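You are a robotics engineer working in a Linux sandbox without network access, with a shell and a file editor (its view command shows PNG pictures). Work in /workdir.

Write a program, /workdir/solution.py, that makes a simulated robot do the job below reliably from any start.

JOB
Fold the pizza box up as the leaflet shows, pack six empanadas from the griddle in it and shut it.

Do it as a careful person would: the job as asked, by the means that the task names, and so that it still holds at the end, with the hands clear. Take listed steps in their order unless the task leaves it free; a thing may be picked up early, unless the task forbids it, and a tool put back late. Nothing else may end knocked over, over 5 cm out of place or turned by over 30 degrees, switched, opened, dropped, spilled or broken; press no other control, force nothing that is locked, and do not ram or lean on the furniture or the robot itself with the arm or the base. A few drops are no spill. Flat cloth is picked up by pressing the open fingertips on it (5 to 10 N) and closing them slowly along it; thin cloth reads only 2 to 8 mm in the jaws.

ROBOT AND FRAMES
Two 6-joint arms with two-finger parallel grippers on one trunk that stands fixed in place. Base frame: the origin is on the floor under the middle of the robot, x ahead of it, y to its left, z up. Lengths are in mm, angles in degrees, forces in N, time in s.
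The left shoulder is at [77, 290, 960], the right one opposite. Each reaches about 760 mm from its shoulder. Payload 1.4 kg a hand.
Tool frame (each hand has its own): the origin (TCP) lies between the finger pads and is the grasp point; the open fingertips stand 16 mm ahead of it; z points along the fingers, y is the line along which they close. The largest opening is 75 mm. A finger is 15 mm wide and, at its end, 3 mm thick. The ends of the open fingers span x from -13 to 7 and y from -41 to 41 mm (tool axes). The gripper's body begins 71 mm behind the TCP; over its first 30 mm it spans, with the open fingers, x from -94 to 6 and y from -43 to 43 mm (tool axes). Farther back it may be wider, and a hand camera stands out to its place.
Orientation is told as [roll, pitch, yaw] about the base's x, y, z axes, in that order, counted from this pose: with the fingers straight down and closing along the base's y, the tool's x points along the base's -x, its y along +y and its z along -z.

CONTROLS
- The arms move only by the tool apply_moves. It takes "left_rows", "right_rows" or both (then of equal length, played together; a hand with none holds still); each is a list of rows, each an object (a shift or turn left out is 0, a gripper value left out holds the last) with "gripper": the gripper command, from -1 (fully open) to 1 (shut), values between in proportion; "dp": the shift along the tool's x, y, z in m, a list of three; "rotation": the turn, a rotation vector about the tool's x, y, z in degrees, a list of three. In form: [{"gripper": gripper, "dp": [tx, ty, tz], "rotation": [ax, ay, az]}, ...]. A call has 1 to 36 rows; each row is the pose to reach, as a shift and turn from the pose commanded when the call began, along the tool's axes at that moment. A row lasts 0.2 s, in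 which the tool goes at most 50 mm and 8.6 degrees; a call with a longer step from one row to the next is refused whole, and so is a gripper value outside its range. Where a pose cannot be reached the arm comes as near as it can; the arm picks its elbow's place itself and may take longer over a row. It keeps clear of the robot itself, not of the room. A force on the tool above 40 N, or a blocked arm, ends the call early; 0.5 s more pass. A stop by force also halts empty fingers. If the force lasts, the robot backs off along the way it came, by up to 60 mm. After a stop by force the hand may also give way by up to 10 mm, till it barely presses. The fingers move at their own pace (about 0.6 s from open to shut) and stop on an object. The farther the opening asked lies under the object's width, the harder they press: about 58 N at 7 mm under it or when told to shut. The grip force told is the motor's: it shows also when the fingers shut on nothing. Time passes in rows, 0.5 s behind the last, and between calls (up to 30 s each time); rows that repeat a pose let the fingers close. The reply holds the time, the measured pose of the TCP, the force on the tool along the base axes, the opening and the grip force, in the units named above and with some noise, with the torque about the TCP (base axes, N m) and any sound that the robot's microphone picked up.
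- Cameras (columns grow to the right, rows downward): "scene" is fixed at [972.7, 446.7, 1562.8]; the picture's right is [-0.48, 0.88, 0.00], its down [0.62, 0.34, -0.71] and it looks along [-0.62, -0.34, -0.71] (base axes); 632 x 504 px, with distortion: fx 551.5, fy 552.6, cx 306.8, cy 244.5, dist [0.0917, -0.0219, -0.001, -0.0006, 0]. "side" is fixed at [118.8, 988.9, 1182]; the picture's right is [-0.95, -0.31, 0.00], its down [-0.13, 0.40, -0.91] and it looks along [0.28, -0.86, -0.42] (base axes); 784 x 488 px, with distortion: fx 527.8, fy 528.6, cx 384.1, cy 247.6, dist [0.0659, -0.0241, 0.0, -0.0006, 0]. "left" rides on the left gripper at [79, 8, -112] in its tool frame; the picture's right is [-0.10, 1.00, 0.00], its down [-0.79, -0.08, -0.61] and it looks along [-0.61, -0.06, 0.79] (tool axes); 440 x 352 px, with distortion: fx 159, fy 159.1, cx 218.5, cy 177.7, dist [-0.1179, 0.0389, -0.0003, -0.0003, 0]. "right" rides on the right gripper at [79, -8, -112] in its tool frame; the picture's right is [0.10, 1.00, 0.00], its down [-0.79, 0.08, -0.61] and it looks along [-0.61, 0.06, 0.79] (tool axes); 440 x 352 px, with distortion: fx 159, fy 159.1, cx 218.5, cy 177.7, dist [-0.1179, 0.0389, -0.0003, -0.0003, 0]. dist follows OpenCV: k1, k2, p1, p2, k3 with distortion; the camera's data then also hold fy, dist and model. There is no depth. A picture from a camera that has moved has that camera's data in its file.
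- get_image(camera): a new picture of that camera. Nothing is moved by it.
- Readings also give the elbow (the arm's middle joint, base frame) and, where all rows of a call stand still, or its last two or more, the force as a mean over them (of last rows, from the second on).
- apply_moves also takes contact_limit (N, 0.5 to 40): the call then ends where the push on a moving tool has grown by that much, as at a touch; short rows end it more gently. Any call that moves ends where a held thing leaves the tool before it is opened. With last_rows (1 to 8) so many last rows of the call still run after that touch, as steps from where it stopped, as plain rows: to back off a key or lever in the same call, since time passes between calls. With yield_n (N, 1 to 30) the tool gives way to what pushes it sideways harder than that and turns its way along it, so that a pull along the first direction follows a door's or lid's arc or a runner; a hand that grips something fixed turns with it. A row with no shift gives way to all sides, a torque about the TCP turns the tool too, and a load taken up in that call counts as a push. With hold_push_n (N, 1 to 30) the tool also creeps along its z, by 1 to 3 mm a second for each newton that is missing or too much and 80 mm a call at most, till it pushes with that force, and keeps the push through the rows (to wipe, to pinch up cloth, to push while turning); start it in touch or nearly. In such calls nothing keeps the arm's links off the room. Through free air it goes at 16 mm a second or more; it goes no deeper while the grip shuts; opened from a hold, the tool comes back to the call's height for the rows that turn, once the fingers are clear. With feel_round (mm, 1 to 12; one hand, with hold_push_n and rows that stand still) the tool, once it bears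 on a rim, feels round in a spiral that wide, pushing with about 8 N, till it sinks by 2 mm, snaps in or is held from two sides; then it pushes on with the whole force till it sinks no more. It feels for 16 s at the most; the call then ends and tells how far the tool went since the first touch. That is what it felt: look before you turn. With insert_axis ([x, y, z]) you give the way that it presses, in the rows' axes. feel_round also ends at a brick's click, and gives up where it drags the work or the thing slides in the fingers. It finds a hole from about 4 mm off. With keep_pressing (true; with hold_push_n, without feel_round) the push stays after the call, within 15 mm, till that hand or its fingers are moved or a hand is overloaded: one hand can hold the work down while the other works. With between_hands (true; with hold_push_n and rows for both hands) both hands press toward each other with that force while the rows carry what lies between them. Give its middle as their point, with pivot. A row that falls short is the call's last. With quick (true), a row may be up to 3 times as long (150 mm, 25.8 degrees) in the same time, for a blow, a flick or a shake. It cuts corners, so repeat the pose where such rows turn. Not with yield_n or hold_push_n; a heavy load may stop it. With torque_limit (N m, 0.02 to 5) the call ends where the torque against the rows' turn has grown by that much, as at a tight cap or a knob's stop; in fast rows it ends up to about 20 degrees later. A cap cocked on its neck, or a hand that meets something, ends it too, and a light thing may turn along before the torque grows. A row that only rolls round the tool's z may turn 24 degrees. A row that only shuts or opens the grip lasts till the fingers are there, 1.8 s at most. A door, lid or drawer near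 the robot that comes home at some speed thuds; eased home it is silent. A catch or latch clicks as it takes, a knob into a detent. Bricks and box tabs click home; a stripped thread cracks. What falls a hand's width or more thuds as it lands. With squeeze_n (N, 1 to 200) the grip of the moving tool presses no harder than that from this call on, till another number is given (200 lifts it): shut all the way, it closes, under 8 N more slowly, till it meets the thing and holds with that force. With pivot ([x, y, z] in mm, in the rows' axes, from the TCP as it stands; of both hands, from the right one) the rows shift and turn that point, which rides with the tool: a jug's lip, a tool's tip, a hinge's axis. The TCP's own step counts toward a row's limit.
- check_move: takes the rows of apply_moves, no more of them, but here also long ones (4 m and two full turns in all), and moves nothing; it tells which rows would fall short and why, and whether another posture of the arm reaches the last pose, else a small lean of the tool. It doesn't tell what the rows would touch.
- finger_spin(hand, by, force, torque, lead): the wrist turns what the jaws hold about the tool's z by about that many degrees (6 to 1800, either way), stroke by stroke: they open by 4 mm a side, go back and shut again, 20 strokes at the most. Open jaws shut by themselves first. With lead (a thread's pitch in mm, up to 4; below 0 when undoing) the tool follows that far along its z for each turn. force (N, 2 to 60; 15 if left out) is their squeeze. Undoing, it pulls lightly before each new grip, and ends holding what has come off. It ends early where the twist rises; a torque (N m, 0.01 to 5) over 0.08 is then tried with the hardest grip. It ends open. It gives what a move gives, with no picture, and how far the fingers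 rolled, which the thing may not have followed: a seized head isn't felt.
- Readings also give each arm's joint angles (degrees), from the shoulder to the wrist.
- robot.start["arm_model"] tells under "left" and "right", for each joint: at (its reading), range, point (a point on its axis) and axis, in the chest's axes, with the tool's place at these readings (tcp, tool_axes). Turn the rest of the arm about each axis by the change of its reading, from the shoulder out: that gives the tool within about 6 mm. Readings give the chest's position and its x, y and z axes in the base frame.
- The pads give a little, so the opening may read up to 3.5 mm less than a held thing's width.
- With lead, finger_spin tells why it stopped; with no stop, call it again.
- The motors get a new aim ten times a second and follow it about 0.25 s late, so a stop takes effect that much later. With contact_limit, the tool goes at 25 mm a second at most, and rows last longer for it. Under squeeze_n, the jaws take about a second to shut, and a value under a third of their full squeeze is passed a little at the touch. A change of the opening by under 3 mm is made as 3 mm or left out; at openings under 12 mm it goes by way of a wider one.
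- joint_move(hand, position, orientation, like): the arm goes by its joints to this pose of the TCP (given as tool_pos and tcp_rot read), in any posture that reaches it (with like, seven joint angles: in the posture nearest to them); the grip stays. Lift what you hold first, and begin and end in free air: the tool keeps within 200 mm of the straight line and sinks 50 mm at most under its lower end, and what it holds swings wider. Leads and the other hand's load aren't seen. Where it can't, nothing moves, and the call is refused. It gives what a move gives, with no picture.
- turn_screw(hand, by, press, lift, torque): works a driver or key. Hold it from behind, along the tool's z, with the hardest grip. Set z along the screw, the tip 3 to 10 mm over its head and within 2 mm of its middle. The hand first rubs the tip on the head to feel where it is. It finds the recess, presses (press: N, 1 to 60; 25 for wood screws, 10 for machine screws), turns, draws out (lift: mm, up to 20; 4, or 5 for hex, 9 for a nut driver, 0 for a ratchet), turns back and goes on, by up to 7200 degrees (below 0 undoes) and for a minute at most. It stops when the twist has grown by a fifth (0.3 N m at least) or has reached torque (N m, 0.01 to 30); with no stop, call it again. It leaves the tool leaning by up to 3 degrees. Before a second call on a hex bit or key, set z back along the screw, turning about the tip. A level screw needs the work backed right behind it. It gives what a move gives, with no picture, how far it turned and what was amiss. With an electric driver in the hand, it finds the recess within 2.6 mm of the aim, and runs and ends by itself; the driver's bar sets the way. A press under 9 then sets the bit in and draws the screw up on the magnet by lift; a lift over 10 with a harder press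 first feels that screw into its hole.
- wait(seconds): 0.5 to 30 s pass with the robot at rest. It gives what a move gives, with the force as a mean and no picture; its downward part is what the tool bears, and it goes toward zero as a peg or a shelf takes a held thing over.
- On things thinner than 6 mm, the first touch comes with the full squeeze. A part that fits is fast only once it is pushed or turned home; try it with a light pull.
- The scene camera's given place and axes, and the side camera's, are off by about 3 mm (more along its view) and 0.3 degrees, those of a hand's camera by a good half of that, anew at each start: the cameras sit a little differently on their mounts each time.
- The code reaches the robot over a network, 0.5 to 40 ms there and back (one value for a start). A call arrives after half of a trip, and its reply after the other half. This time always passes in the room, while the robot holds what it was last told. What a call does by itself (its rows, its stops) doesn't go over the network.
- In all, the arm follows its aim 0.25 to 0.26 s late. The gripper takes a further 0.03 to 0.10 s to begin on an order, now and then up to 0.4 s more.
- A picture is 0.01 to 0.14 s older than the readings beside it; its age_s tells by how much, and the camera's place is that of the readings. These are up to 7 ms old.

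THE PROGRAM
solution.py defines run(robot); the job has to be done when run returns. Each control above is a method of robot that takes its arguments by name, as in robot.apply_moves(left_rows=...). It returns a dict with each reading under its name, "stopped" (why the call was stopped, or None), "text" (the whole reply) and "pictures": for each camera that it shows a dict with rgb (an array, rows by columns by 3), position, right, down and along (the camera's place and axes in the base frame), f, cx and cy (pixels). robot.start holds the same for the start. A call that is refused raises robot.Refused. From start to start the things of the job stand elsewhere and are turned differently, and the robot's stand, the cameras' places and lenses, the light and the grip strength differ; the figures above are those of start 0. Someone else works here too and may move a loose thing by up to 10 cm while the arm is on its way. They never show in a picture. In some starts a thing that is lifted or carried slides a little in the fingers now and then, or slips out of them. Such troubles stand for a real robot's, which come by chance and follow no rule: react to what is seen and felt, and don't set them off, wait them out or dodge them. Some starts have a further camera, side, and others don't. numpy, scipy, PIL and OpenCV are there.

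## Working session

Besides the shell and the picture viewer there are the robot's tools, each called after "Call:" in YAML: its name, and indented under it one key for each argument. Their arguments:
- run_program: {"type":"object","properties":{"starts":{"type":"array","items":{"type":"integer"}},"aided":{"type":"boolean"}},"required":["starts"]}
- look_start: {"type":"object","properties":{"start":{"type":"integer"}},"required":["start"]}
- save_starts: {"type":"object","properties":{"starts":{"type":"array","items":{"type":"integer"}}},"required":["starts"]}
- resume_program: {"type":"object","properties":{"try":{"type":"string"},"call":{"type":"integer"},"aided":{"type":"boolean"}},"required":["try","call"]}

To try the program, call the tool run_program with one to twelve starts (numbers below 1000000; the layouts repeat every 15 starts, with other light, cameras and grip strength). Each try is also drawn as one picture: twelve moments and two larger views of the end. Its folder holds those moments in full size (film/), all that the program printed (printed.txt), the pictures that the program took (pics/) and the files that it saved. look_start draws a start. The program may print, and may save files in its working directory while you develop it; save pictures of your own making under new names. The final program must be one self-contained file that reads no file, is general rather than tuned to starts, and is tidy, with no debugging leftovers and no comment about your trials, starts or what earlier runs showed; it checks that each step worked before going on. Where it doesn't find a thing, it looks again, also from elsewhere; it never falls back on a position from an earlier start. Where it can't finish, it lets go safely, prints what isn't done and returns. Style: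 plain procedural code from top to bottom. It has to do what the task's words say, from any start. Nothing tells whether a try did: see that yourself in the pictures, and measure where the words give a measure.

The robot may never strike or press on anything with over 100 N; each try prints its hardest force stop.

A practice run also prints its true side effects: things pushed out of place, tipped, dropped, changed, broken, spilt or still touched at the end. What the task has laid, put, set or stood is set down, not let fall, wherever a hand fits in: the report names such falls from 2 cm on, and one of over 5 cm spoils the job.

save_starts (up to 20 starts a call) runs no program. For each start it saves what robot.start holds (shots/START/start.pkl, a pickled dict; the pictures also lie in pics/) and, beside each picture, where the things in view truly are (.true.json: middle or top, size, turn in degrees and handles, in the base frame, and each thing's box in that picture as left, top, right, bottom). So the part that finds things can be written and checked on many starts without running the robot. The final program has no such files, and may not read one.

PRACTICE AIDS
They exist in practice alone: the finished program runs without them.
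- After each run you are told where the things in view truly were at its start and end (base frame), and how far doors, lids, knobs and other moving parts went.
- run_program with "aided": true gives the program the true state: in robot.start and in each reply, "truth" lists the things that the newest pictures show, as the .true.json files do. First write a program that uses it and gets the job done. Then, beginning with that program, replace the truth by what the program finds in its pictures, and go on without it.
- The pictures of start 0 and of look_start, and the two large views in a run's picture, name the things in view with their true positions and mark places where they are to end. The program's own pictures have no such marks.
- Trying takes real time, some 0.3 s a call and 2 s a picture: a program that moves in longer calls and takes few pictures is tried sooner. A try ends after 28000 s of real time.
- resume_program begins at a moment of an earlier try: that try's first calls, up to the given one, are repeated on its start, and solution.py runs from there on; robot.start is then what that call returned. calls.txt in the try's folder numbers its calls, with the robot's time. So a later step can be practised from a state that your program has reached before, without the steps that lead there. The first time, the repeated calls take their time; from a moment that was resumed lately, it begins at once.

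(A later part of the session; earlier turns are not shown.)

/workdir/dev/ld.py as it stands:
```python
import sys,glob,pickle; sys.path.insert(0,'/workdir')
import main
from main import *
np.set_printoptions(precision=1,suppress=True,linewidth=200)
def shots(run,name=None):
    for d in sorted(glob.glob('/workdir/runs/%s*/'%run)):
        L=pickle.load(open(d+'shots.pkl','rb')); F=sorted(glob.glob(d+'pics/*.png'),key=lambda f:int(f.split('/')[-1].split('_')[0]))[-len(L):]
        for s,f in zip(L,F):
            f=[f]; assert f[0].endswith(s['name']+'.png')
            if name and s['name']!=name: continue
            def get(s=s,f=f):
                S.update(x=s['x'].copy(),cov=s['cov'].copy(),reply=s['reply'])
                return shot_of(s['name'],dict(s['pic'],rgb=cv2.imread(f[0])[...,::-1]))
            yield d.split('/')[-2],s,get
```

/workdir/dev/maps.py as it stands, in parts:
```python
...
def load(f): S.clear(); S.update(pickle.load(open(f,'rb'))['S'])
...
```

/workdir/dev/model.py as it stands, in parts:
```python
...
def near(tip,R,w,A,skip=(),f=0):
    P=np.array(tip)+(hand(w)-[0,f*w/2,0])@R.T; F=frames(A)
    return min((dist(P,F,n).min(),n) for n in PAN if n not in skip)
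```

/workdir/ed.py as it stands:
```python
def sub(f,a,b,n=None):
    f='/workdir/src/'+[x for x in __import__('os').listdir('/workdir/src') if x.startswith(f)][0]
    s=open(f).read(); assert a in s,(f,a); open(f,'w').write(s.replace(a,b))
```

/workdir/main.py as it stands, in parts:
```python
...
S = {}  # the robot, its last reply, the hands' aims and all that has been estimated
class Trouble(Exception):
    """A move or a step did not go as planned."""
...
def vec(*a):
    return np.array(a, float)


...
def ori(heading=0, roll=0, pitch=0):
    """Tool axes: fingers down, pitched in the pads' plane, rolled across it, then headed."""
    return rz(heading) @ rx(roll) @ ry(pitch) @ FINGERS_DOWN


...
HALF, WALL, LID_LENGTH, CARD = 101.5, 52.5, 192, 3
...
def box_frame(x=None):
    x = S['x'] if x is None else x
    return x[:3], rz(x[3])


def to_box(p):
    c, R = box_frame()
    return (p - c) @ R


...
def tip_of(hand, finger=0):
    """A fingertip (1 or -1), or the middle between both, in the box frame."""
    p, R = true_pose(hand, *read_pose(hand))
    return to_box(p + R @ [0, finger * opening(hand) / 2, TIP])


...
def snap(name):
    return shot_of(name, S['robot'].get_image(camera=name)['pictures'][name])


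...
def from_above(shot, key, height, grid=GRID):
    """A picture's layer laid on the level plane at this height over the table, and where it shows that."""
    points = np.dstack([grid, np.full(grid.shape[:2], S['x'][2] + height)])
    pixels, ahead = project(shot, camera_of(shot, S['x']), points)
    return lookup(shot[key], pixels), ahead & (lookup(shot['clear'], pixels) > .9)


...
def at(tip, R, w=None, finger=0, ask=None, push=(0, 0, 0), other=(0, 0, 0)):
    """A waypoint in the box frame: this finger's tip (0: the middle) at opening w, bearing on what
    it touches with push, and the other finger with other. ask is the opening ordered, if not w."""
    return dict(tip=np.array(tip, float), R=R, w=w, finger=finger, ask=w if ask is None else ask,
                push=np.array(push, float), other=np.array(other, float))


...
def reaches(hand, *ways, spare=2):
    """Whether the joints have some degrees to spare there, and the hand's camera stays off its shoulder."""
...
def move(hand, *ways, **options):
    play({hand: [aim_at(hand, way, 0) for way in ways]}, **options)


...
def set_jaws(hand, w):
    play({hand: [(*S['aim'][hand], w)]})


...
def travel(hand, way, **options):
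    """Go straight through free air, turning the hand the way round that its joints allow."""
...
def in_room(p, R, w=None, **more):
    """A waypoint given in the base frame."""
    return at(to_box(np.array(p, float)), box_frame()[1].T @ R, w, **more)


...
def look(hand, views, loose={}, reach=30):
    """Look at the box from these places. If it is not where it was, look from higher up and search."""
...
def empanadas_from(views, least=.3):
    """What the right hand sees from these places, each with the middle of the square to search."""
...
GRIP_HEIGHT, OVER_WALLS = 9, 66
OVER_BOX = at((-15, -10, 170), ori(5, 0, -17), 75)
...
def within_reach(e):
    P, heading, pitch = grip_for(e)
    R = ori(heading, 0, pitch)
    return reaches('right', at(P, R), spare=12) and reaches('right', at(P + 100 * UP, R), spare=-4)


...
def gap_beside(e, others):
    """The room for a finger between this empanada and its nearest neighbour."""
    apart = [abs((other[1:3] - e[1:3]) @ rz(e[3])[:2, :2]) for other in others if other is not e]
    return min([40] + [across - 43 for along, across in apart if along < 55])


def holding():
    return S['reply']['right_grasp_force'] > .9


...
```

```bash
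cd /workdir; kill -- -$(cat /tmp/bash_jobs.1000/3dd6f4f439f9/pid); cat > /tmp/e1.py <<'E'
from ed import sub
sub('h_','near - .92 * near.max()','near - .92 * best[i, j]')
E
PYTHONPATH=/workdir python3 /tmp/e1.py; ./build; grep -n "while " main.py; ./lg 135_start92 "forced" XXXX 170 | head -50; sed -i 's/Pool(4)/Pool(2)/' dev/wb.py; (time python3 dev/wb.py 133 129) > /tmp/wb.txt 2>&1 &
```

```text
622:    while done < count:
1161:    """Fold one ear in while the other hand holds the box down."""
1257:    """The right hand holds the front wall down while the left tips the box up by its right side."""
1354:    """The right hand's jaws guide the inner wall, by one gap after another, while the left presses on its top."""
1467:    while best.max() > .2:
1607:    while pitch > -30 and (pitch > -10 and slot[0] > 0 or not reaches('right', at((*slot, 75), ori(0, 0, pitch)), spare=15)):
1780:    """One right fingertip keeps the lid down while the other takes the flap in behind the front wall."""
!! fold_front forced
== back_off 
== fold_front 
>> look t466/180 box 389,164,7 err [-6.  3.  0.] FW 90(52) WT 65(31) IW 115(71) 
== bring_to [393. 183.   8.] 
== grip_side 
263 grip_side:1251 l[99,74,22] F[5,-2,-1] w2/24 box=(396,161,742,7,0) RS=91 RFE=88
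264 pin_box:1275 l[96,73,17] F[-5,1,-19] w2/57 RS=92 RFE=89
266 raise_hooked_front:1310 r[-33,-101,33][-34,-56,54] F[2,7,-5] w50/1 box=(393,165,741,6,0) LFE=91 FW=90 WT=24 IW=80 RFE=90 row27 LEFT
269 raise_hooked_front:1310 r[-35,-100,32][-35,-55,54] F[3,7,-5] w50/2 IW=79
== pinch_front 
270 pinch_front:1321 r[-34,-100,35][-34,-54,36] F[4,9,-5] w46/4 box=(393,166,741,6,0) LS=83 LFE=89 WT=28 IW=96 row12 LEFT
273 pinch_front:1321 r[-34,-101,34][-34,-54,35] F[1,6,-5] w46/2 WT=30 row1 LEFT
276 pinch_front:1321 r[-36,-100,31][-37,-54,32] F[0,4,-4] w46/1 IW=94
277 pinch_front:1325 r[-37,-97,32][-38,-60,31] F[4,10,-6] w37/3 box=(392,166,741,6,0) LS=85 LFE=92 FW=90 WT=33 IW=103
278 pinch_front:1325 r[-35,-100,33][-35,-66,32] F[-2,0,-11] w34/0 LFE=91 WT=37 row2 LEFT
281 pinch_front:1325 r[-37,-97,28][-37,-65,27] F[1,5,-8] w32/3 LFE=92 IW=107
282 pinch_front:1325 r[-39,-98,15][-40,-70,14] F[1,5,-7] w28/4 LFE=91 WT=44 IW=113 RFE=91
283 pinch_front:1329 r[-41,-98,6][-41,-70,5] F[1,4,-14] w28/2 LS=87 WT=45 RFE=90
284 pinch_front:1335 r[-37,-97,8][-37,-89,8] F[1,-1,-2] w9/52 box=(392,167,741,6,0) LS=88 LFE=90 FW=91 WT=57 IW=123
286 fold_front:1401 l[80,74,106][120,74,107] F[3,-1,2] w40/0 box=(392,167,742,6,0) FW=90 WT=58 IW=121
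== seat_tabs 
>> look t522/286 box 384,167,6 err [-8. -1.  0.] WT 65(58) IW 115(121) 
290 seat_tabs:1359 l[84,-93,57] F[5,-2,-3] w0/43 
291 set_jaws:652 r[-28,-107,9][-28,-86,9] F[0,0,-1] w21/1 box=(391,166,742,7,0) WT=52 IW=114 RS=88
292 set_jaws:652 r[-29,-103,9][-29,-91,9] F[0,-1,-1] w11/3 box=(392,167,742,6,0) WT=56 IW=121 row1 LEFT
296 set_jaws:652 r[-28,-102,9][-28,-91,9] F[0,0,-1] w11/7 box=(394,169,742,5,0) IW=120
297 bear_down:1347 l[80,-88,48] F[6,-3,-22] w0/43 WT=66 IW=114
298 seat_tabs:1365 l[83,-93,56] F[7,-3,-1] w0/42 WT=67 IW=113
299 set_jaws:652 r[-27,-104,9][-27,-83,9] F[-1,-1,-1] w21/1 box=(393,168,742,6,0) FW=89 WT=59 IW=107
300 set_jaws:652 r[-27,-100,9][-27,-91,9] F[0,0,-1] w9/26 box=(395,170,743,4,1) FW=90 WT=61 IW=118 row1 LEFT
303 set_jaws:652 r[-27,-103,9][-27,-90,9] F[0,-1,-1] w13/2 box=(394,167,742,5,0) WT=59 IW=116
304 bear_down:1347 l[80,-89,48] F[-8,4,-23] w0/42 box=(394,169,741,5,0) WT=70 IW=108
305 seat_tabs:1365 l[83,-93,56] F[-1,0,-2] w0/43 box=(394,168,742,6,0) WT=69 IW=111
306 set_jaws:652 r[-27,-107,9][-28,-86,9] F[1,0,-1] w20/2 box=(392,165,742,7,0) FW=89 WT=60 IW=106
307 set_jaws:652 r[-28,-103,8][-28,-93,8] F[1,0,-1] w11/3 box=(394,167,742,5,0) FW=90 WT=63 IW=115
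308 bear_down:1347 l[80,-88,47] F[1,0,-22] w0/42 WT=69 IW=110
309 seat_tabs:1365 l[82,-91,54] F[-6,2,-2] w0/42 
310 set_jaws:652 r[-27,-107,8][-27,-87,8] F[0,0,-1] w20/2 box=(394,164,742,6,0) FW=89 WT=60 IW=107
311 set_jaws:652 r[-28,-103,8][-28,-94,8] F[0,-1,-1] w9/14 box=(394,166,742,5,0) FW=90 WT=62 IW=118
312 bear_down:1347 l[55,-58,1] F[3,0,-8] w0/42 box=(394,166,741,5,0)
313 seat_tabs:1365 l[79,-89,48] F[6,-3,1] w0/42 box=(394,166,742,5,0)
314 set_jaws:652 r[-28,-108,8][-28,-88,8] F[0,0,-1] w20/1 box=(394,162,742,5,0) FW=89 WT=57 IW=110
315 set_jaws:652 r[-28,-104,8][-28,-93,8] F[0,0,-1] w11/2 box=(393,166,742,5,0) FW=90 WT=59 IW=118
316 bear_down:1347 l[55,-57,2] F[-5,3,-8] w0/42 box=(393,166,741,5,0)
317 seat_tabs:1365 l[77,-90,46] F[11,-4,2] w0/43 box=(393,166,742,5,0)
318 set_jaws:652 r[-28,-107,8][-28,-87,8] F[0,0,-1] w20/2 box=(393,163,742,6,0) FW=89 WT=56 IW=111
319 set_jaws:652 r[-28,-107,8][-28,-87,8] F[0,0,-1] w20/2 box=(393,163,741,6,0)
320 bear_down:1347 l[55,-59,2] F[-2,2,-8] w0/42 
321 seat_tabs:1365 l[79,-89,46] F[1,0,2] w0/43 box=(393,163,742,6,0)
```

```bash
cd /workdir; ./lg 135_start92 "321 seat_tabs" XXXX 170 | head -80; for d in runs/133_* runs/129_* runs/124_* runs/119_*; do echo -n "$(basename $d): "; grep -c "bear_down" $d/log.txt | tr '\n' ' '; grep "pinch_front" $d/log.txt | tail -1 | grep -o "WT=.*" | tr '\n' ' '; echo; done
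```

```text
133_start76: 2 WT=66 IW=114 RBE=94 
133_start78: 5 
133_start79: 2 WT=65 IW=115 
133_start81: 2 WT=64 
133_start82: 2 WT=68 IW=112 RBE=94 
133_start85: 2 WT=67 IW=113 
133_start87: 6 WT=56 LS=88 
133_start88: 2 WT=65 IW=115 
133_start89: 2 
133_start92: 0 
133_start94: 3 WT=69 RFE=90 IW=112 
133_start95: 2 
129_start11: 2 
129_start4: 2 WT=64 IW=115 
129_start64: 2 WT=66 IW=114 
129_start75: 10 WT=56 IW=123 LS=88 
129_start77: 2 WT=65 IW=114 
129_start8: 2 WT=65 LFE=90 IW=115 
129_start80: 6 WT=64 IW=116 
129_start84: 2 WT=68 IW=112 
124_start0: 2 
124_start11: 10 WT=65 
124_start19: 2 WT=67 IW=113 
124_start34: 3 WT=65 IW=115 
124_start4: 2 
124_start49: 2 
124_start5: 2 WT=66 IW=114 
124_start8: 2 WT=66 LFE=90 IW=114 
119_start60: 3 WT=63 IW=117 LFE=90 
119_start61: 2 WT=64 IW=116 
119_start62: 2 
119_start63: 2 WT=65 IW=115 
119_start66: 2 WT=64 
119_start67: 2 
119_start68: 2 WT=65 IW=115 RFE=90 
119_start69: 2 WT=65 IW=115 
119_start70: 5 WT=65 IW=115 
119_start72: 2 WT=67 IW=113 
119_start73: 2 WT=67 IW=113 
119_start74: 2 WT=65 IW=114 
```

```bash
cd /workdir; grep -v "^\." runs/135_start92/log.txt | sed -n '/^321 /,$p' | cut -c1-170; for r in 133_start87 129_start75 124_start11 ; do echo == $r; grep -v "^\." runs/$r/log.txt | sed -n '/== seat_tabs/,/MARK fold_front/p' | grep -v "seat_tabs:" | cut -c1-150 | grep -v "w2[01]/"; done
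```

```text
321 fold_front/seat_tabs:1365 l[79,-89,46] F[1,0,2] w0/43 box=(393,163,742,6,0)
322 seat_tabs/set_jaws:652 r[-28,-103,8][-28,-94,8] F[1,1,-1] w8/57 box=(394,166,742,5,1) FW=90 WT=60 IW=120
323 fold_front/seat_tabs:1372 l[83,-92,90] F[-1,0,1] w0/42 box=(394,166,743,5,1) LBE=94
>> look t568/369 box 387,167,6 err [-7.  0.  1.] WT 65(60) IW 115(120) 
326 fold_front/seat_tabs:1359 l[83,-91,56] F[3,-1,-3] w0/43 box=(393,167,743,6,1)
327 seat_tabs/set_jaws:652 r[-30,-105,8][-30,-84,9] F[1,1,-1] w20/1 box=(393,166,742,6,0) FW=89 WT=58 IW=108
328 seat_tabs/set_jaws:652 r[-30,-102,8][-30,-93,8] F[0,0,-1] w9/16 box=(394,168,742,5,0) FW=90 WT=62 IW=118 stopped in row 1 (right hand): the held thing left the tool; 
329 set_jaws/take_aim:610 box=(395,165,742,5,0) WT=60 IW=114
330 set_jaws/take_aim:610 box=(394,167,742,5,0) WT=61 IW=119
331 seat_tabs/set_jaws:652 r[-30,-103,8][-30,-94,8] F[2,2,-1] w9/11 
332 seat_tabs/bear_down:1347 l[53,-53,1] F[-3,2,-8] w0/42 box=(393,167,741,5,0) WT=59 IW=115
333 fold_front/seat_tabs:1365 l[82,-85,45] F[-3,0,2] w0/42 box=(393,167,742,5,0) WT=60 IW=119
334 seat_tabs/set_jaws:652 r[-30,-106,8][-30,-88,8] F[0,1,-1] w18/2 box=(393,164,742,6,0) WT=56 IW=112
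335 seat_tabs/set_jaws:652 r[-30,-102,8][-30,-92,8] F[1,2,-1] w10/4 box=(392,168,742,6,0) WT=59 IW=120
336 seat_tabs/bear_down:1347 l[52,-51,1] F[7,-3,-9] w0/42 WT=60 IW=119
337 fold_front/seat_tabs:1365 l[80,-85,49] F[2,-1,1] w0/42 
338 seat_tabs/set_jaws:652 r[-30,-107,8][-30,-87,8] F[-1,0,-1] w20/2 box=(392,164,741,6,0) FW=89 WT=56 IW=111
339 seat_tabs/set_jaws:652 r[-31,-101,8][-31,-92,8] F[0,0,-1] w9/8 box=(391,168,742,6,0) FW=90 WT=60 IW=119
340 seat_tabs/bear_down:1347 l[52,-50,1] F[-5,3,-9] w0/43 box=(391,167,741,6,0) WT=59 IW=116
341 fold_front/seat_tabs:1365 l[78,-86,46] F[6,-2,2] w0/42 box=(391,168,742,6,0) WT=60 IW=118
342 seat_tabs/set_jaws:652 r[-30,-106,8][-30,-86,8] F[-1,-1,-1] w20/2 box=(391,165,741,6,0) FW=89 WT=56 IW=110
343 seat_tabs/set_jaws:652 r[-30,-103,8][-30,-94,8] F[-1,-2,-1] w9/16 box=(391,168,742,6,0) FW=90 WT=60 IW=120 stopped in row 1 (right hand): the held thing left the tool
344 set_jaws/take_aim:610 box=(391,166,742,6,0) WT=59 IW=116 stopped (right hand): the held thing left the tool; the commanded pose is now the measured one
345 set_jaws/take_aim:610 box=(391,167,742,6,0) WT=60 IW=119
346 set_jaws/take_aim:610 
347 seat_tabs/set_jaws:652 r[-31,-103,8][-31,-94,8] F[-1,-1,-1] w9/6 
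348 seat_tabs/bear_down:1347 l[52,-51,1] F[7,-3,-9] w0/42 
349 fold_front/seat_tabs:1365 l[81,-87,47] F[-8,3,0] w0/43 WT=61
350 seat_tabs/set_jaws:652 r[-31,-108,8][-31,-88,8] F[-1,-1,-1] w20/1 box=(391,162,741,6,0) FW=89 WT=56 IW=110
351 seat_tabs/set_jaws:652 r[-31,-104,8][-31,-93,8] F[-1,-1,-1] w11/3 box=(391,167,742,6,0) FW=90 WT=59 IW=118
352 seat_tabs/bear_down:1347 l[51,-52,1] F[-2,2,-9] w0/42 box=(391,167,741,6,0)
353 fold_front/seat_tabs:1365 l[79,-86,46] F[-4,2,1] w0/43 box=(391,167,742,6,0)
354 seat_tabs/set_jaws:652 r[-30,-108,8][-31,-88,8] F[-1,-1,-1] w20/2 box=(391,163,741,6,0) FW=89 WT=56 IW=111
355 seat_tabs/set_jaws:652 r[-31,-108,8][-31,-88,8] F[0,-1,-1] w20/2 
356 seat_tabs/bear_down:1347 l[52,-52,1] F[4,-1,-9] w0/43 RS=87
357 fold_front/seat_tabs:1365 l[77,-85,47] F[10,-5,2] w0/43 
358 seat_tabs/set_jaws:652 r[-31,-102,8][-31,-94,8] F[-1,-1,-1] w8/37 box=(391,168,742,6,0) FW=90 WT=60 IW=120 RS=88
359 fold_front/seat_tabs:1372 l[83,-89,90] F[-9,3,0] w0/43 
>> look t621/468 box 383,167,6 err [-8. -1.  0.] RS 85(88) WT 65(60) IW 115(120) 
362 fold_front/seat_tabs:1359 l[85,-95,57] F[1,-1,-3] w0/43 
363 seat_tabs/set_jaws:652 r[-28,-102,9][-28,-82,9] F[0,0,-1] w20/1 box=(391,168,742,6,0) FW=89 WT=59 IW=108
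364 seat_tabs/set_jaws:652 r[-27,-100,8][-27,-90,8] F[1,1,-1] w11/3 box=(392,169,742,5,0) FW=90 WT=62 IW=116 stopped in row 1 (right hand): the held thing left the tool; 
365 set_jaws/take_aim:610 
366 set_jaws/take_aim:610 
367 seat_tabs/set_jaws:652 r[-27,-101,8][-27,-90,8] F[0,0,-1] w11/2 
368 seat_tabs/bear_down:1347 l[81,-90,47] F[-3,2,-22] w0/43 LS=89 WT=80 IW=100 RS=89 heard: click, click
369 fold_front/seat_tabs:1365 l[83,-95,55] F[-2,2,-2] w0/43 
370 seat_tabs/set_jaws:652 r[-28,-110,7][-28,-83,8] F[1,1,-1] w26/0 WT=79
371 fold_front/seat_tabs:1368 l[71,18,129] F[-5,2,-1] w0/43 
372 fold_front/seat_tabs:1369 r[-27,-111,92][-27,-81,92] F[-7,-7,1] w30/0 
MARK fold_front 372
>> look t644/499 box 385,168,5 err [-7. -1.  0.] WT 90(79) IW 90(100) 
376 persist/level_wall_top:1413 l[-2,-93,55] F[3,-3,-2] w0/43 
377 level_wall_top/bear_down:1347 l[-8,-90,46] F[1,-1,-28] w0/43 box=(392,169,741,5,0) WT=87 IW=93
378 persist/level_wall_top:1416 l[-1,-93,95] F[0,0,2] w0/43 box=(392,169,742,5,0) FW=89 WT=86
MARK level_wall_top 378
>> END t655/512 box 385,168,5 err [-7. -1.  0.] WT 90(86) 
== 133_start87
== seat_tabs 
>> look t456/609 box 394,204,4 err [-4.  0. -0.] WT 65(58) IW 115(122) 
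257 seat_tabs/set_jaws:652 r[-27,-102,10][-27,-91,10] F[0,1,-1] w11/3 box=(398,205,742,3,0) WT=56 LS=88 IW=121 RS=88 stopped in row 1 (right hand): th
258 set_jaws/take_aim:610 box=(397,205,742,4,1) WT=58 stopped (right hand): the held thing left the tool; the commanded pose is now the measured one
259 set_jaws/take_aim:610 box=(398,204,742,3,0) WT=55 IW=118
260 set_jaws/take_aim:610 box=(398,203,742,4,0) WT=56 IW=119 stopped (right hand): the held thing left the tool; the commanded pose is now the measure
261 set_jaws/take_aim:610 box=(398,204,742,3,0) WT=57 IW=121
262 seat_tabs/set_jaws:652 r[-28,-103,10][-28,-93,10] F[1,1,-1] w10/6 WT=58 IW=120
263 seat_tabs/bear_down:1334 l[84,-93,53] F[1,0,-24] w0/45 WT=60 IW=119
265 seat_tabs/set_jaws:652 r[-28,-106,9][-28,-87,10] F[1,2,-1] w18/2 box=(398,202,742,3,0) WT=50 IW=117 LBE=95
266 seat_tabs/set_jaws:652 r[-28,-102,9][-28,-92,9] F[1,1,-1] w10/8 box=(397,205,742,4,0) WT=56 IW=121
267 seat_tabs/bear_down:1334 l[84,-98,58] F[3,0,-25] w0/45 box=(397,204,742,4,0) WT=60 IW=119 stopped in row 7 (right hand): the held thing left the t
268 bear_down/take_aim:610 
269 bear_down/take_aim:610 
271 seat_tabs/set_jaws:652 r[-26,-104,9][-26,-85,10] F[0,2,0] w19/2 WT=53 IW=115
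272 seat_tabs/set_jaws:652 r[-27,-102,9][-27,-92,9] F[0,0,-1] w10/11 box=(398,205,742,3,0) WT=57 IW=121
273 seat_tabs/bear_down:1334 l[82,-92,49] F[11,-3,-21] w0/45 box=(399,204,742,2,0) WT=80 LS=89 IW=99 RS=89 heard: click, click
275 seat_tabs/set_jaws:652 r[-27,-112,9][-28,-86,9] F[2,4,-1] w26/0 
MARK fold_front 277
== 129_start75
== seat_tabs 
>> look t526/727 box 377,212,5 err [-1. -3. -0.] WT 65(58) IW 115(122) 
292 seat_tabs/set_jaws:652 r[-28,-104,11][-28,-93,11] F[0,1,-1] w11/5 box=(379,214,742,4,0) WT=56 RS=88 IW=121 LS=88 stopped in row 1 (right hand): th
293 set_jaws/take_aim:610 WT=58 stopped (right hand): the held thing left the tool; the commanded pose is now the measured one
294 set_jaws/take_aim:610 box=(380,213,742,4,0) WT=57
295 set_jaws/take_aim:610 IW=120
296 seat_tabs/set_jaws:652 r[-28,-104,11][-28,-94,11] F[-1,-2,-2] w10/4 
297 seat_tabs/bear_down:1334 l[85,-94,59] F[1,0,-25] w0/43 WT=59 IW=119 stopped in row 5 (right hand): the held thing left the tool; the commanded pos
298 bear_down/take_aim:610 
299 bear_down/take_aim:610 
301 seat_tabs/set_jaws:652 r[-27,-105,11][-28,-87,12] F[1,2,-1] w19/3 box=(381,213,742,4,0) WT=52 RS=87 IW=116 LS=87
302 seat_tabs/set_jaws:652 r[-28,-104,11][-28,-94,11] F[1,0,-2] w10/6 box=(382,214,742,3,0) WT=57 RS=88 IW=121 LS=88 stopped in row 1 (right hand): th
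303 set_jaws/take_aim:610 WT=58 IW=120
304 set_jaws/take_aim:610 
305 seat_tabs/set_jaws:652 r[-27,-104,11][-27,-94,11] F[0,-1,-1] w10/6 WT=59 stopped in row 1 (right hand): the held thing left the tool; the commande
306 set_jaws/take_aim:610 
307 set_jaws/take_aim:610 
308 seat_tabs/set_jaws:652 r[-27,-104,11][-27,-95,11] F[1,3,-1] w10/5 
309 seat_tabs/bear_down:1334 l[85,-90,52] F[4,-1,-23] w0/43 WT=65 IW=115
311 seat_tabs/set_jaws:652 r[-28,-104,12][-28,-85,12] F[1,2,-1] w19/3 box=(381,213,742,4,0) WT=56 IW=112
312 seat_tabs/set_jaws:652 r[-27,-103,12][-27,-91,12] F[1,2,-1] w12/2 box=(382,214,742,3,0) WT=58 IW=119 stopped in row 1 (right hand): the held thing
313 set_jaws/take_aim:610 WT=59 IW=120
314 set_jaws/take_aim:610 WT=58 IW=119
315 seat_tabs/set_jaws:652 r[-26,-104,11][-26,-92,11] F[1,3,-1] w12/3 
316 seat_tabs/bear_down:1334 l[86,-93,59] F[2,-1,-25] w0/43  stopped in row 2 (right hand): the held thing left the tool; the commanded pose is now th
317 bear_down/take_aim:610 
318 bear_down/take_aim:610 
321 seat_tabs/set_jaws:652 r[-27,-103,10][-27,-93,10] F[0,0,-1] w9/11 box=(383,214,742,2,0) FW=90 WT=59 IW=120
322 seat_tabs/bear_down:1334 l[84,-91,52] F[2,0,-23] w0/43 box=(382,214,742,3,0) WT=61 IW=119
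325 seat_tabs/set_jaws:652 r[-25,-103,11][-25,-90,11] F[1,3,-1] w13/2 box=(383,215,742,2,0) FW=90 WT=59 IW=117
326 seat_tabs/bear_down:1334 l[84,-90,51] F[3,-1,-23] w0/44 WT=80 RS=89 IW=99 LS=89 heard: click, click
328 seat_tabs/set_jaws:652 r[-28,-109,10][-28,-83,10] F[1,1,-1] w26/0 
329 seat_tabs/bear_down:1334 l[84,-88,48] F[-3,0,-25] w0/43 WT=81 IW=98
MARK fold_front 332
== 124_start11
== seat_tabs 
>> look t489/720 box 391,204,4 err [-1.  1.  0.]  
268 seat_tabs/set_jaws:652 r[-27,-108,10][-27,-87,10] F[1,3,-1] w22/2 box=(391,200,742,5,0) FW=89 IW=105 WT=60 RS=88
269 seat_tabs/set_jaws:652 r[-28,-104,10][-28,-93,10] F[-1,-3,-2] w11/2 box=(393,202,742,4,0) FW=90 IW=115 WT=63 stopped in row 1 (right hand): the he
270 set_jaws/take_aim:610 
271 set_jaws/take_aim:610 
272 seat_tabs/set_jaws:652 r[-28,-104,10][-28,-94,10] F[1,1,-1] w11/2 
273 seat_tabs/bear_down:1334 l[85,-92,52] F[3,-1,-23] w0/40 IW=109 WT=69
276 seat_tabs/set_jaws:652 r[-28,-102,11][-28,-94,11] F[1,0,-2] w9/23 box=(394,203,742,3,0) FW=90 IW=116 WT=64
277 seat_tabs/bear_down:1334 l[85,-92,53] F[-2,1,-24] w0/40 box=(395,203,742,3,0) IW=107 WT=70
279 seat_tabs/take_aim:610 
280 seat_tabs/take_aim:610 
283 seat_tabs/set_jaws:652 r[-27,-102,10][-27,-91,11] F[1,2,-1] w11/2 box=(395,204,742,3,0) FW=90 IW=112 WT=65 stopped in row 1 (right hand): the held
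284 set_jaws/take_aim:610 
285 set_jaws/take_aim:610 
286 seat_tabs/set_jaws:652 r[-26,-103,10][-27,-91,10] F[2,3,-1] w11/2 
287 seat_tabs/bear_down:1334 l[85,-92,53] F[1,-1,-23] w0/40 IW=108 WT=70
290 seat_tabs/set_jaws:652 r[-26,-103,10][-26,-94,10] F[2,3,-1] w9/11 box=(397,203,742,2,0) FW=90 IW=115 WT=65
291 seat_tabs/bear_down:1334 l[83,-93,55] F[2,-1,-24] w0/40 box=(396,201,742,3,0) IW=112 WT=68 stopped in row 8 (right hand): the held thing left the 
292 bear_down/take_aim:610 box=(395,202,742,3,0)
293 bear_down/take_aim:610 
295 seat_tabs/set_jaws:652 r[-27,-107,10][-27,-89,10] F[1,1,-1] w19/2 box=(394,200,742,4,0) FW=89 IW=109 WT=60
296 seat_tabs/set_jaws:652 r[-27,-103,9][-27,-93,9] F[2,4,-1] w10/2 box=(394,203,742,3,0) FW=90 IW=117 WT=61
297 seat_tabs/bear_down:1334 l[67,-64,7] F[0,2,-11] w0/40 RBE=94
299 seat_tabs/set_jaws:652 r[-27,-107,9][-27,-89,10] F[2,4,-1] w19/2 box=(395,199,741,3,0) FW=89 IW=110 WT=58
300 seat_tabs/set_jaws:652 r[-27,-107,9][-27,-89,9] F[2,4,-1] w18/2 
301 seat_tabs/bear_down:1334 l[67,-64,7] F[7,-1,-11] w0/40 box=(395,199,742,3,0) FW=90
303 seat_tabs/set_jaws:652 r[-27,-104,9][-27,-96,9] F[2,4,-1] w8/54 box=(395,201,742,3,0) FW=90 IW=118 WT=62
>> look t541/817 box 393,204,4 err [-1.  3.  1.]  
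309 seat_tabs/set_jaws:652 r[-28,-104,10][-28,-93,10] F[2,4,-1] w11/2 box=(394,202,742,3,0) FW=90 IW=116 WT=61 stopped in row 1 (right hand): the held
310 set_jaws/take_aim:610 box=(394,202,742,4,0) WT=63
311 set_jaws/take_aim:610 
312 seat_tabs/set_jaws:652 r[-28,-104,9][-28,-93,9] F[1,1,-1] w10/2 
313 seat_tabs/bear_down:1334 l[85,-85,49] F[1,0,-22] w0/40 LS=89 IW=98 WT=81 RS=89 heard: click, click
315 seat_tabs/set_jaws:652 r[-28,-112,9][-28,-86,9] F[1,2,-1] w26/0 
316 seat_tabs/bear_down:1334 l[84,-87,48] F[2,0,-25] w0/41 IW=93 WT=87
MARK fold_front 319
```

```bash
cd /workdir; cat > /tmp/e1.py <<'E'
from ed import sub
sub('f_','for inward in (7, 10, 4, 7):','for inward in (7, 4, 9, 6, 3, 7):')
sub('f_','''            move('left', at(P, A, 0, push=DOWN))
''','''            slipped = tip_of('left')[2] < 35
            move('left', at(P + 30 * UP, A, 0) if slipped else at(P, A, 0, push=DOWN), step=15)
''')
sub('f_','''                return
        set_jaws('right', 0)''','''                return
            if slipped:
                break
        set_jaws('right', 0)''')
E
PYTHONPATH=/workdir python3 /tmp/e1.py; sleep 200; cat /tmp/wb.txt
```

```text
(no output)
```

```bash
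sleep 240; cat /tmp/wb.txt
```

```text
box 0 438 true pct 0/1/5/25/50 [0.0, 0.0, 0.38, 0.5, 0.56] n<.3 15 false top [0] err [ 0.6 -1.5] [3.1 2.2]
box 1 438 true pct 0/1/5/25/50 [0.0, 0.0, 0.38, 0.51, 0.57] n<.3 16 false top [0] err [ 0.6 -1.5] [3.1 2.2]
box 2 438 true pct 0/1/5/25/50 [0.0, 0.0, 0.4, 0.51, 0.56] n<.3 15 false top [0] err [ 0.5 -1.4] [3.1 2.3]
far 0 352 true pct 0/1/5/25/50 [0.0, 0.0, 0.0, 0.0, 0.48] n<.3 145 false top [0.29, 0.29, 0.27, 0.25, 0.24, 0.23] err [ 0.7 -2.8] [3.5 2.3]
far 1 352 true pct 0/1/5/25/50 [0.0, 0.0, 0.0, 0.0, 0.47] n<.3 145 false top [0.31, 0.28, 0.28, 0.25, 0.23, 0.23] err [ 0.6 -2.9] [3.5 2.3]
far 2 352 true pct 0/1/5/25/50 [0.0, 0.0, 0.0, 0.0, 0.48] n<.3 145 false top [0.31, 0.28, 0.28, 0.25, 0.23, 0.23] err [ 0.7 -2.9] [3.5 2.3]
near 0 246 true pct 0/1/5/25/50 [0.34, 0.36, 0.41, 0.49, 0.57] n<.3 0 false top [0] err [ 0.5 -0.4] [3.4 2.6]
near 1 246 true pct 0/1/5/25/50 [0.32, 0.34, 0.38, 0.48, 0.58] n<.3 0 false top [0] err [ 0.5 -0.4] [3.4 2.6]
near 2 246 true pct 0/1/5/25/50 [0.35, 0.35, 0.4, 0.49, 0.58] n<.3 0 false top [0] err [ 0.5 -0.4] [3.4 2.6]

real	6m35.349s
user	12m41.851s
sys	0m1.257s
```

```bash
cd /workdir; python3 - <<'E'
import pickle,numpy as np
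np.set_printoptions(precision=2,suppress=True,linewidth=200)
out=pickle.load(open('dev/out/wb.pkl','rb'))
for d,n,kind,card,res in out:
    if kind=='box' and res[0][0] and min(h[0] for h in res[0][0]+res[2][0])<.38:
        print(d,n,card.round(),[np.array([h[0] for h in r[0]]) for r in (res[0],res[2])])
E
```

```text
133_start76 553 [246. 245. 240.] [array([0.51, 0.37, 0.66]), array([0.46, 0.35, 0.62])]
133_start76 571 [215. 214. 208.] [array([0.42, 0.37, 0.64, 0.55]), array([0.4 , 0.35, 0.63, 0.53])]
133_start76 589 [254. 254. 251.] [array([0.42, 0.36, 0.65, 0.58, 0.7 ]), array([0.39, 0.33, 0.62, 0.54, 0.64])]
133_start76 607 [238. 237. 231.] [array([0.41, 0.39, 0.57, 0.51, 0.42, 0.69]), array([0.38, 0.36, 0.54, 0.48, 0.4 , 0.65])]
133_start79 621 [164. 160. 143.] [array([0.38, 0.46, 0.56, 0.45, 0.5 ]), array([0.43, 0.51, 0.63, 0.53, 0.57])]
133_start87 482 [255. 229. 203.] [array([0.37]), array([0.63])]
133_start87 505 [228. 200. 178.] [array([0.49, 0.37]), array([0.58, 0.67])]
133_start87 546 [243. 214. 189.] [array([0.22, 0.  , 0.  , 0.  ]), array([0.26, 0.  , 0.26, 0.  ])]
133_start87 564 [255. 232. 206.] [array([0, 0, 0, 0, 0]), array([0.25, 0.  , 0.23, 0.  , 0.  ])]
133_start87 587 [255. 231. 204.] [array([0, 0, 0, 0, 0, 0]), array([0.  , 0.  , 0.  , 0.23, 0.  , 0.  ])]
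129_start11 581 [187. 181. 169.] [array([0.46, 0.55, 0.62, 0.44, 0.37, 0.66]), array([0.47, 0.56, 0.63, 0.45, 0.38, 0.67])]
```

```bash
cd /workdir; cat > /tmp/e1.py <<'E'
from ed import sub
sub('h_','''    gold = cv2.GaussianBlur(rgb[..., 0] - rgb[..., 2], None, 1.2 / cell)''','''    gold = cv2.GaussianBlur(golden(rgb), None, 1.2 / cell)''')
sub('h_','''def spot_empanadas(''','''def golden(rgb):
    """Red less blue, with the light's tint taken out as the white card shows it."""
    card = S['card colour']
    return (rgb @ (vec(190, 0, -174) / card) * np.sqrt(card[1] / 185)).astype(np.float32)


def spot_empanadas(''')
sub('h_','''def empanadas_from(views, least=.3):
    """What the right hand sees from these places, each with the middle of the square to search."""
    found = []
    for view, centre, reach in views:
        travel('right', view)
        found += [e for e in spot_empanadas(snap('right'), centre, reach) if e[0] > least]
    found.sort(key=lambda e: -e[0])
    return [e for i, e in enumerate(found) if all(np.linalg.norm(e[1:3] - better[1:3]) > 30 for better in found[:i])]


def views_over_griddle(y):
    for x, z, pitch, middle in ((350, 200, -3, 270), (470, 200, -20, 470), (560, 170, -36, 620)):
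        views = [in_room((x - nearer, y, S['x'][2] + z), ori(0, 0, pitch), 75) for nearer in range(0, 201, 20)]
        yield next((view for view in views if reaches('right', view, spare=-4)), views[-1]), vec(middle, y), 220


def place_in_box(e):
    return to_box(vec(*e[1:3], S['x'][2]))[:2]
''','''def distinct(found):
    """Of matches that lie close together, the best."""
    found = sorted(found, key=lambda e: -e[0])
    return [e for i, e in enumerate(found) if all(np.linalg.norm(e[1:3] - better[1:3]) > 30 for better in found[:i])]


def place_in_box(e):
    return to_box(vec(*e[1:3], S['x'][2]))[:2]


def empanadas_outside(y, least):
    """What the right hand sees from three places along this line across the table."""
    found = []
    for x, z, pitch, middle in ((350, 200, -3, 270), (470, 200, -20, 470), (560, 170, -36, 620)):
        views = [in_room((x - nearer, y, S['x'][2] + z), ori(0, 0, pitch), 75) for nearer in range(0, 201, 20)]
        travel('right', next((view for view in views if reaches('right', view, spare=-4)), views[-1]))
        found += spot_empanadas(snap('right'), vec(middle, y), 220)
    return [e for e in distinct(found) if e[0] > least and abs(place_in_box(e)).max() > HALF]


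def colours_in_box(shot, middle, size):
    """The picture's colours all over this rectangle of the box frame, at half an empanada's height."""
    spots = np.stack(np.meshgrid(*(np.linspace(-half, half, 25) for half in size)), -1) + middle
    rgb, shown = from_above(shot, 'rgb', 14, spots @ box_frame()[1][:2, :2].T + S['x'][:2])
    if shown.mean() < .3:
        raise Trouble("the box's inside is out of sight")
    return rgb[shown]


def empanadas_inside(shot):
    """What lies in the box. A slot that looks golden counts as filled even where no outline matches."""
    floor = colours_in_box(shot, (0, 0), (85, 85))
    blue = (floor[:, 2] + 8) / (floor[:, 0] + 8)
    S['card colour'] = np.median(floor[blue >= np.percentile(blue, 65)], 0)
    found = [e for e in spot_empanadas(shot, S['x'][:2], 75) if e[0] > .3]
    for slot in SLOTS:
        if np.mean(golden(colours_in_box(shot, slot, (25, 8))) > 70) > .8:
            found.append(vec(0, *(box_frame()[1][:2, :2] @ slot + S['x'][:2]), S['x'][3]))
    return distinct(found)
''')
sub('h_','''SLOTS = [vec(u, v) for u in (-45, 45) for v in (-49, .5, 50)]
''','')
sub('h_','''for t in range(0, 360, 15)])
''','''for t in range(0, 360, 15)])
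SLOTS = [vec(u, v) for u in (-45, 45) for v in (-49, .5, 50)]
''')
sub('h_','''    move('right', *[at(P, R, 52)] * 3,''','''    if tip_of('right')[2] > GRIP_HEIGHT + 14 and holding():
        raise Trouble('something lies under the empanada')
    move('right', *[at(P, R, 52)] * 3,''')
sub('h_','''    lying, tried, tidied, y = [], S['tried'], 0, -200
    for attempt in range(30):
        look('right', [OVER_BOX], reach=14)
        packed = empanadas_from([(OVER_BOX, S['x'][:2], 75)])
''','''    lying, tried, tidied, misses, y = [], S['tried'], 0, 0, -200
    for _ in range(30):
        look('right', [OVER_BOX], reach=14)
        travel('right', OVER_BOX)
        packed = empanadas_inside(snap('right'))
''')
sub('h_','''            lying = [e for e in empanadas_from(views_over_griddle(y), .37 - .006 * attempt) if abs(place_in_box(e)).max() > HALF]
            lying = sorted(lying[:6 - len(packed)], key=lambda e: e[1] + 400 * (gap_beside(e, lying) < 12) +
                           200 * sum(np.linalg.norm(e[1:3] - spot) < 20 for spot in tried) + 2000 * (not within_reach(e)))
            y = np.mean([e[2] for e in lying]) if lying else -200 + 90 * (-1) ** attempt
        if not lying and not astray:
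            continue
''','''            lying = empanadas_outside(y, .36 - .025 * misses)[:6 - len(packed)]
            if not lying:
                misses += 1
                y = -200 + 90 * (-1) ** misses
                if misses > 5:
                    break
                continue
            lying = sorted(lying, key=lambda e: e[1] + 400 * (gap_beside(e, lying) < 12) +
                           200 * sum(np.linalg.norm(e[1:3] - spot) < 20 for spot in tried) + 2000 * (not within_reach(e)))
            y = np.mean([e[2] for e in lying])
''')
E
PYTHONPATH=/workdir python3 /tmp/e1.py; ./build; cat dev/dry_more.py; grep -n "empanadas_from\|views_over_griddle\|spot_empanadas" main.py
```

```text
EM=[vec(.7,x,y,5) for x in(242,345,447) for y in(-224,-301)]; INB=[]
def fake_e(views,least=0):
    views=list(views)
    for v,c,r in views: travel('right',v)
    if len(views)==1 and views[0][2]<50: return [vec(.7,*views[0][1],5)]
    return list(INB) if len(views)==1 else list(EM)
main.empanadas_from=fake_e
def done(e,slot,w):
    EM[:]=[x for x in EM if x is not e]; INB.append(vec(.7,*(S['x'][:3]+box_frame()[1]@vec(*slot,0))[:2],S['x'][3])); print(e,slot,w,grip_for(e)[1:])
after('pack_one',done)
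main.snap=lambda n: None
def flat():
    travel('left', at((20, 300, 250), ori(0, 0, -5), 75)); return True
main.lid_lies_open=flat
after('tuck',lambda: seta('lid',92))
def shut():
    for v in main.FRONT_VIEWS: travel('right',v)
    return True
main.lid_is_shut=shut

def lc(e,view):
    travel('right',view); return e
main.look_closely=lc
after('swing_lid',lambda: seta('lid',58))

if sys.argv[1].startswith('121'):
    import places; places.remap(sys.argv[1])
1453:def spot_empanadas(shot, centre, reach, cell=2.5):
1493:    return next((other for other in spot_empanadas(shot, e[1:3], 40) if np.linalg.norm(other[1:3] - e[1:3]) < 15), None)
1512:        found += spot_empanadas(snap('right'), vec(middle, y), 220)
1530:    found = [e for e in spot_empanadas(shot, S['x'][:2], 75) if e[0] > .3]
```

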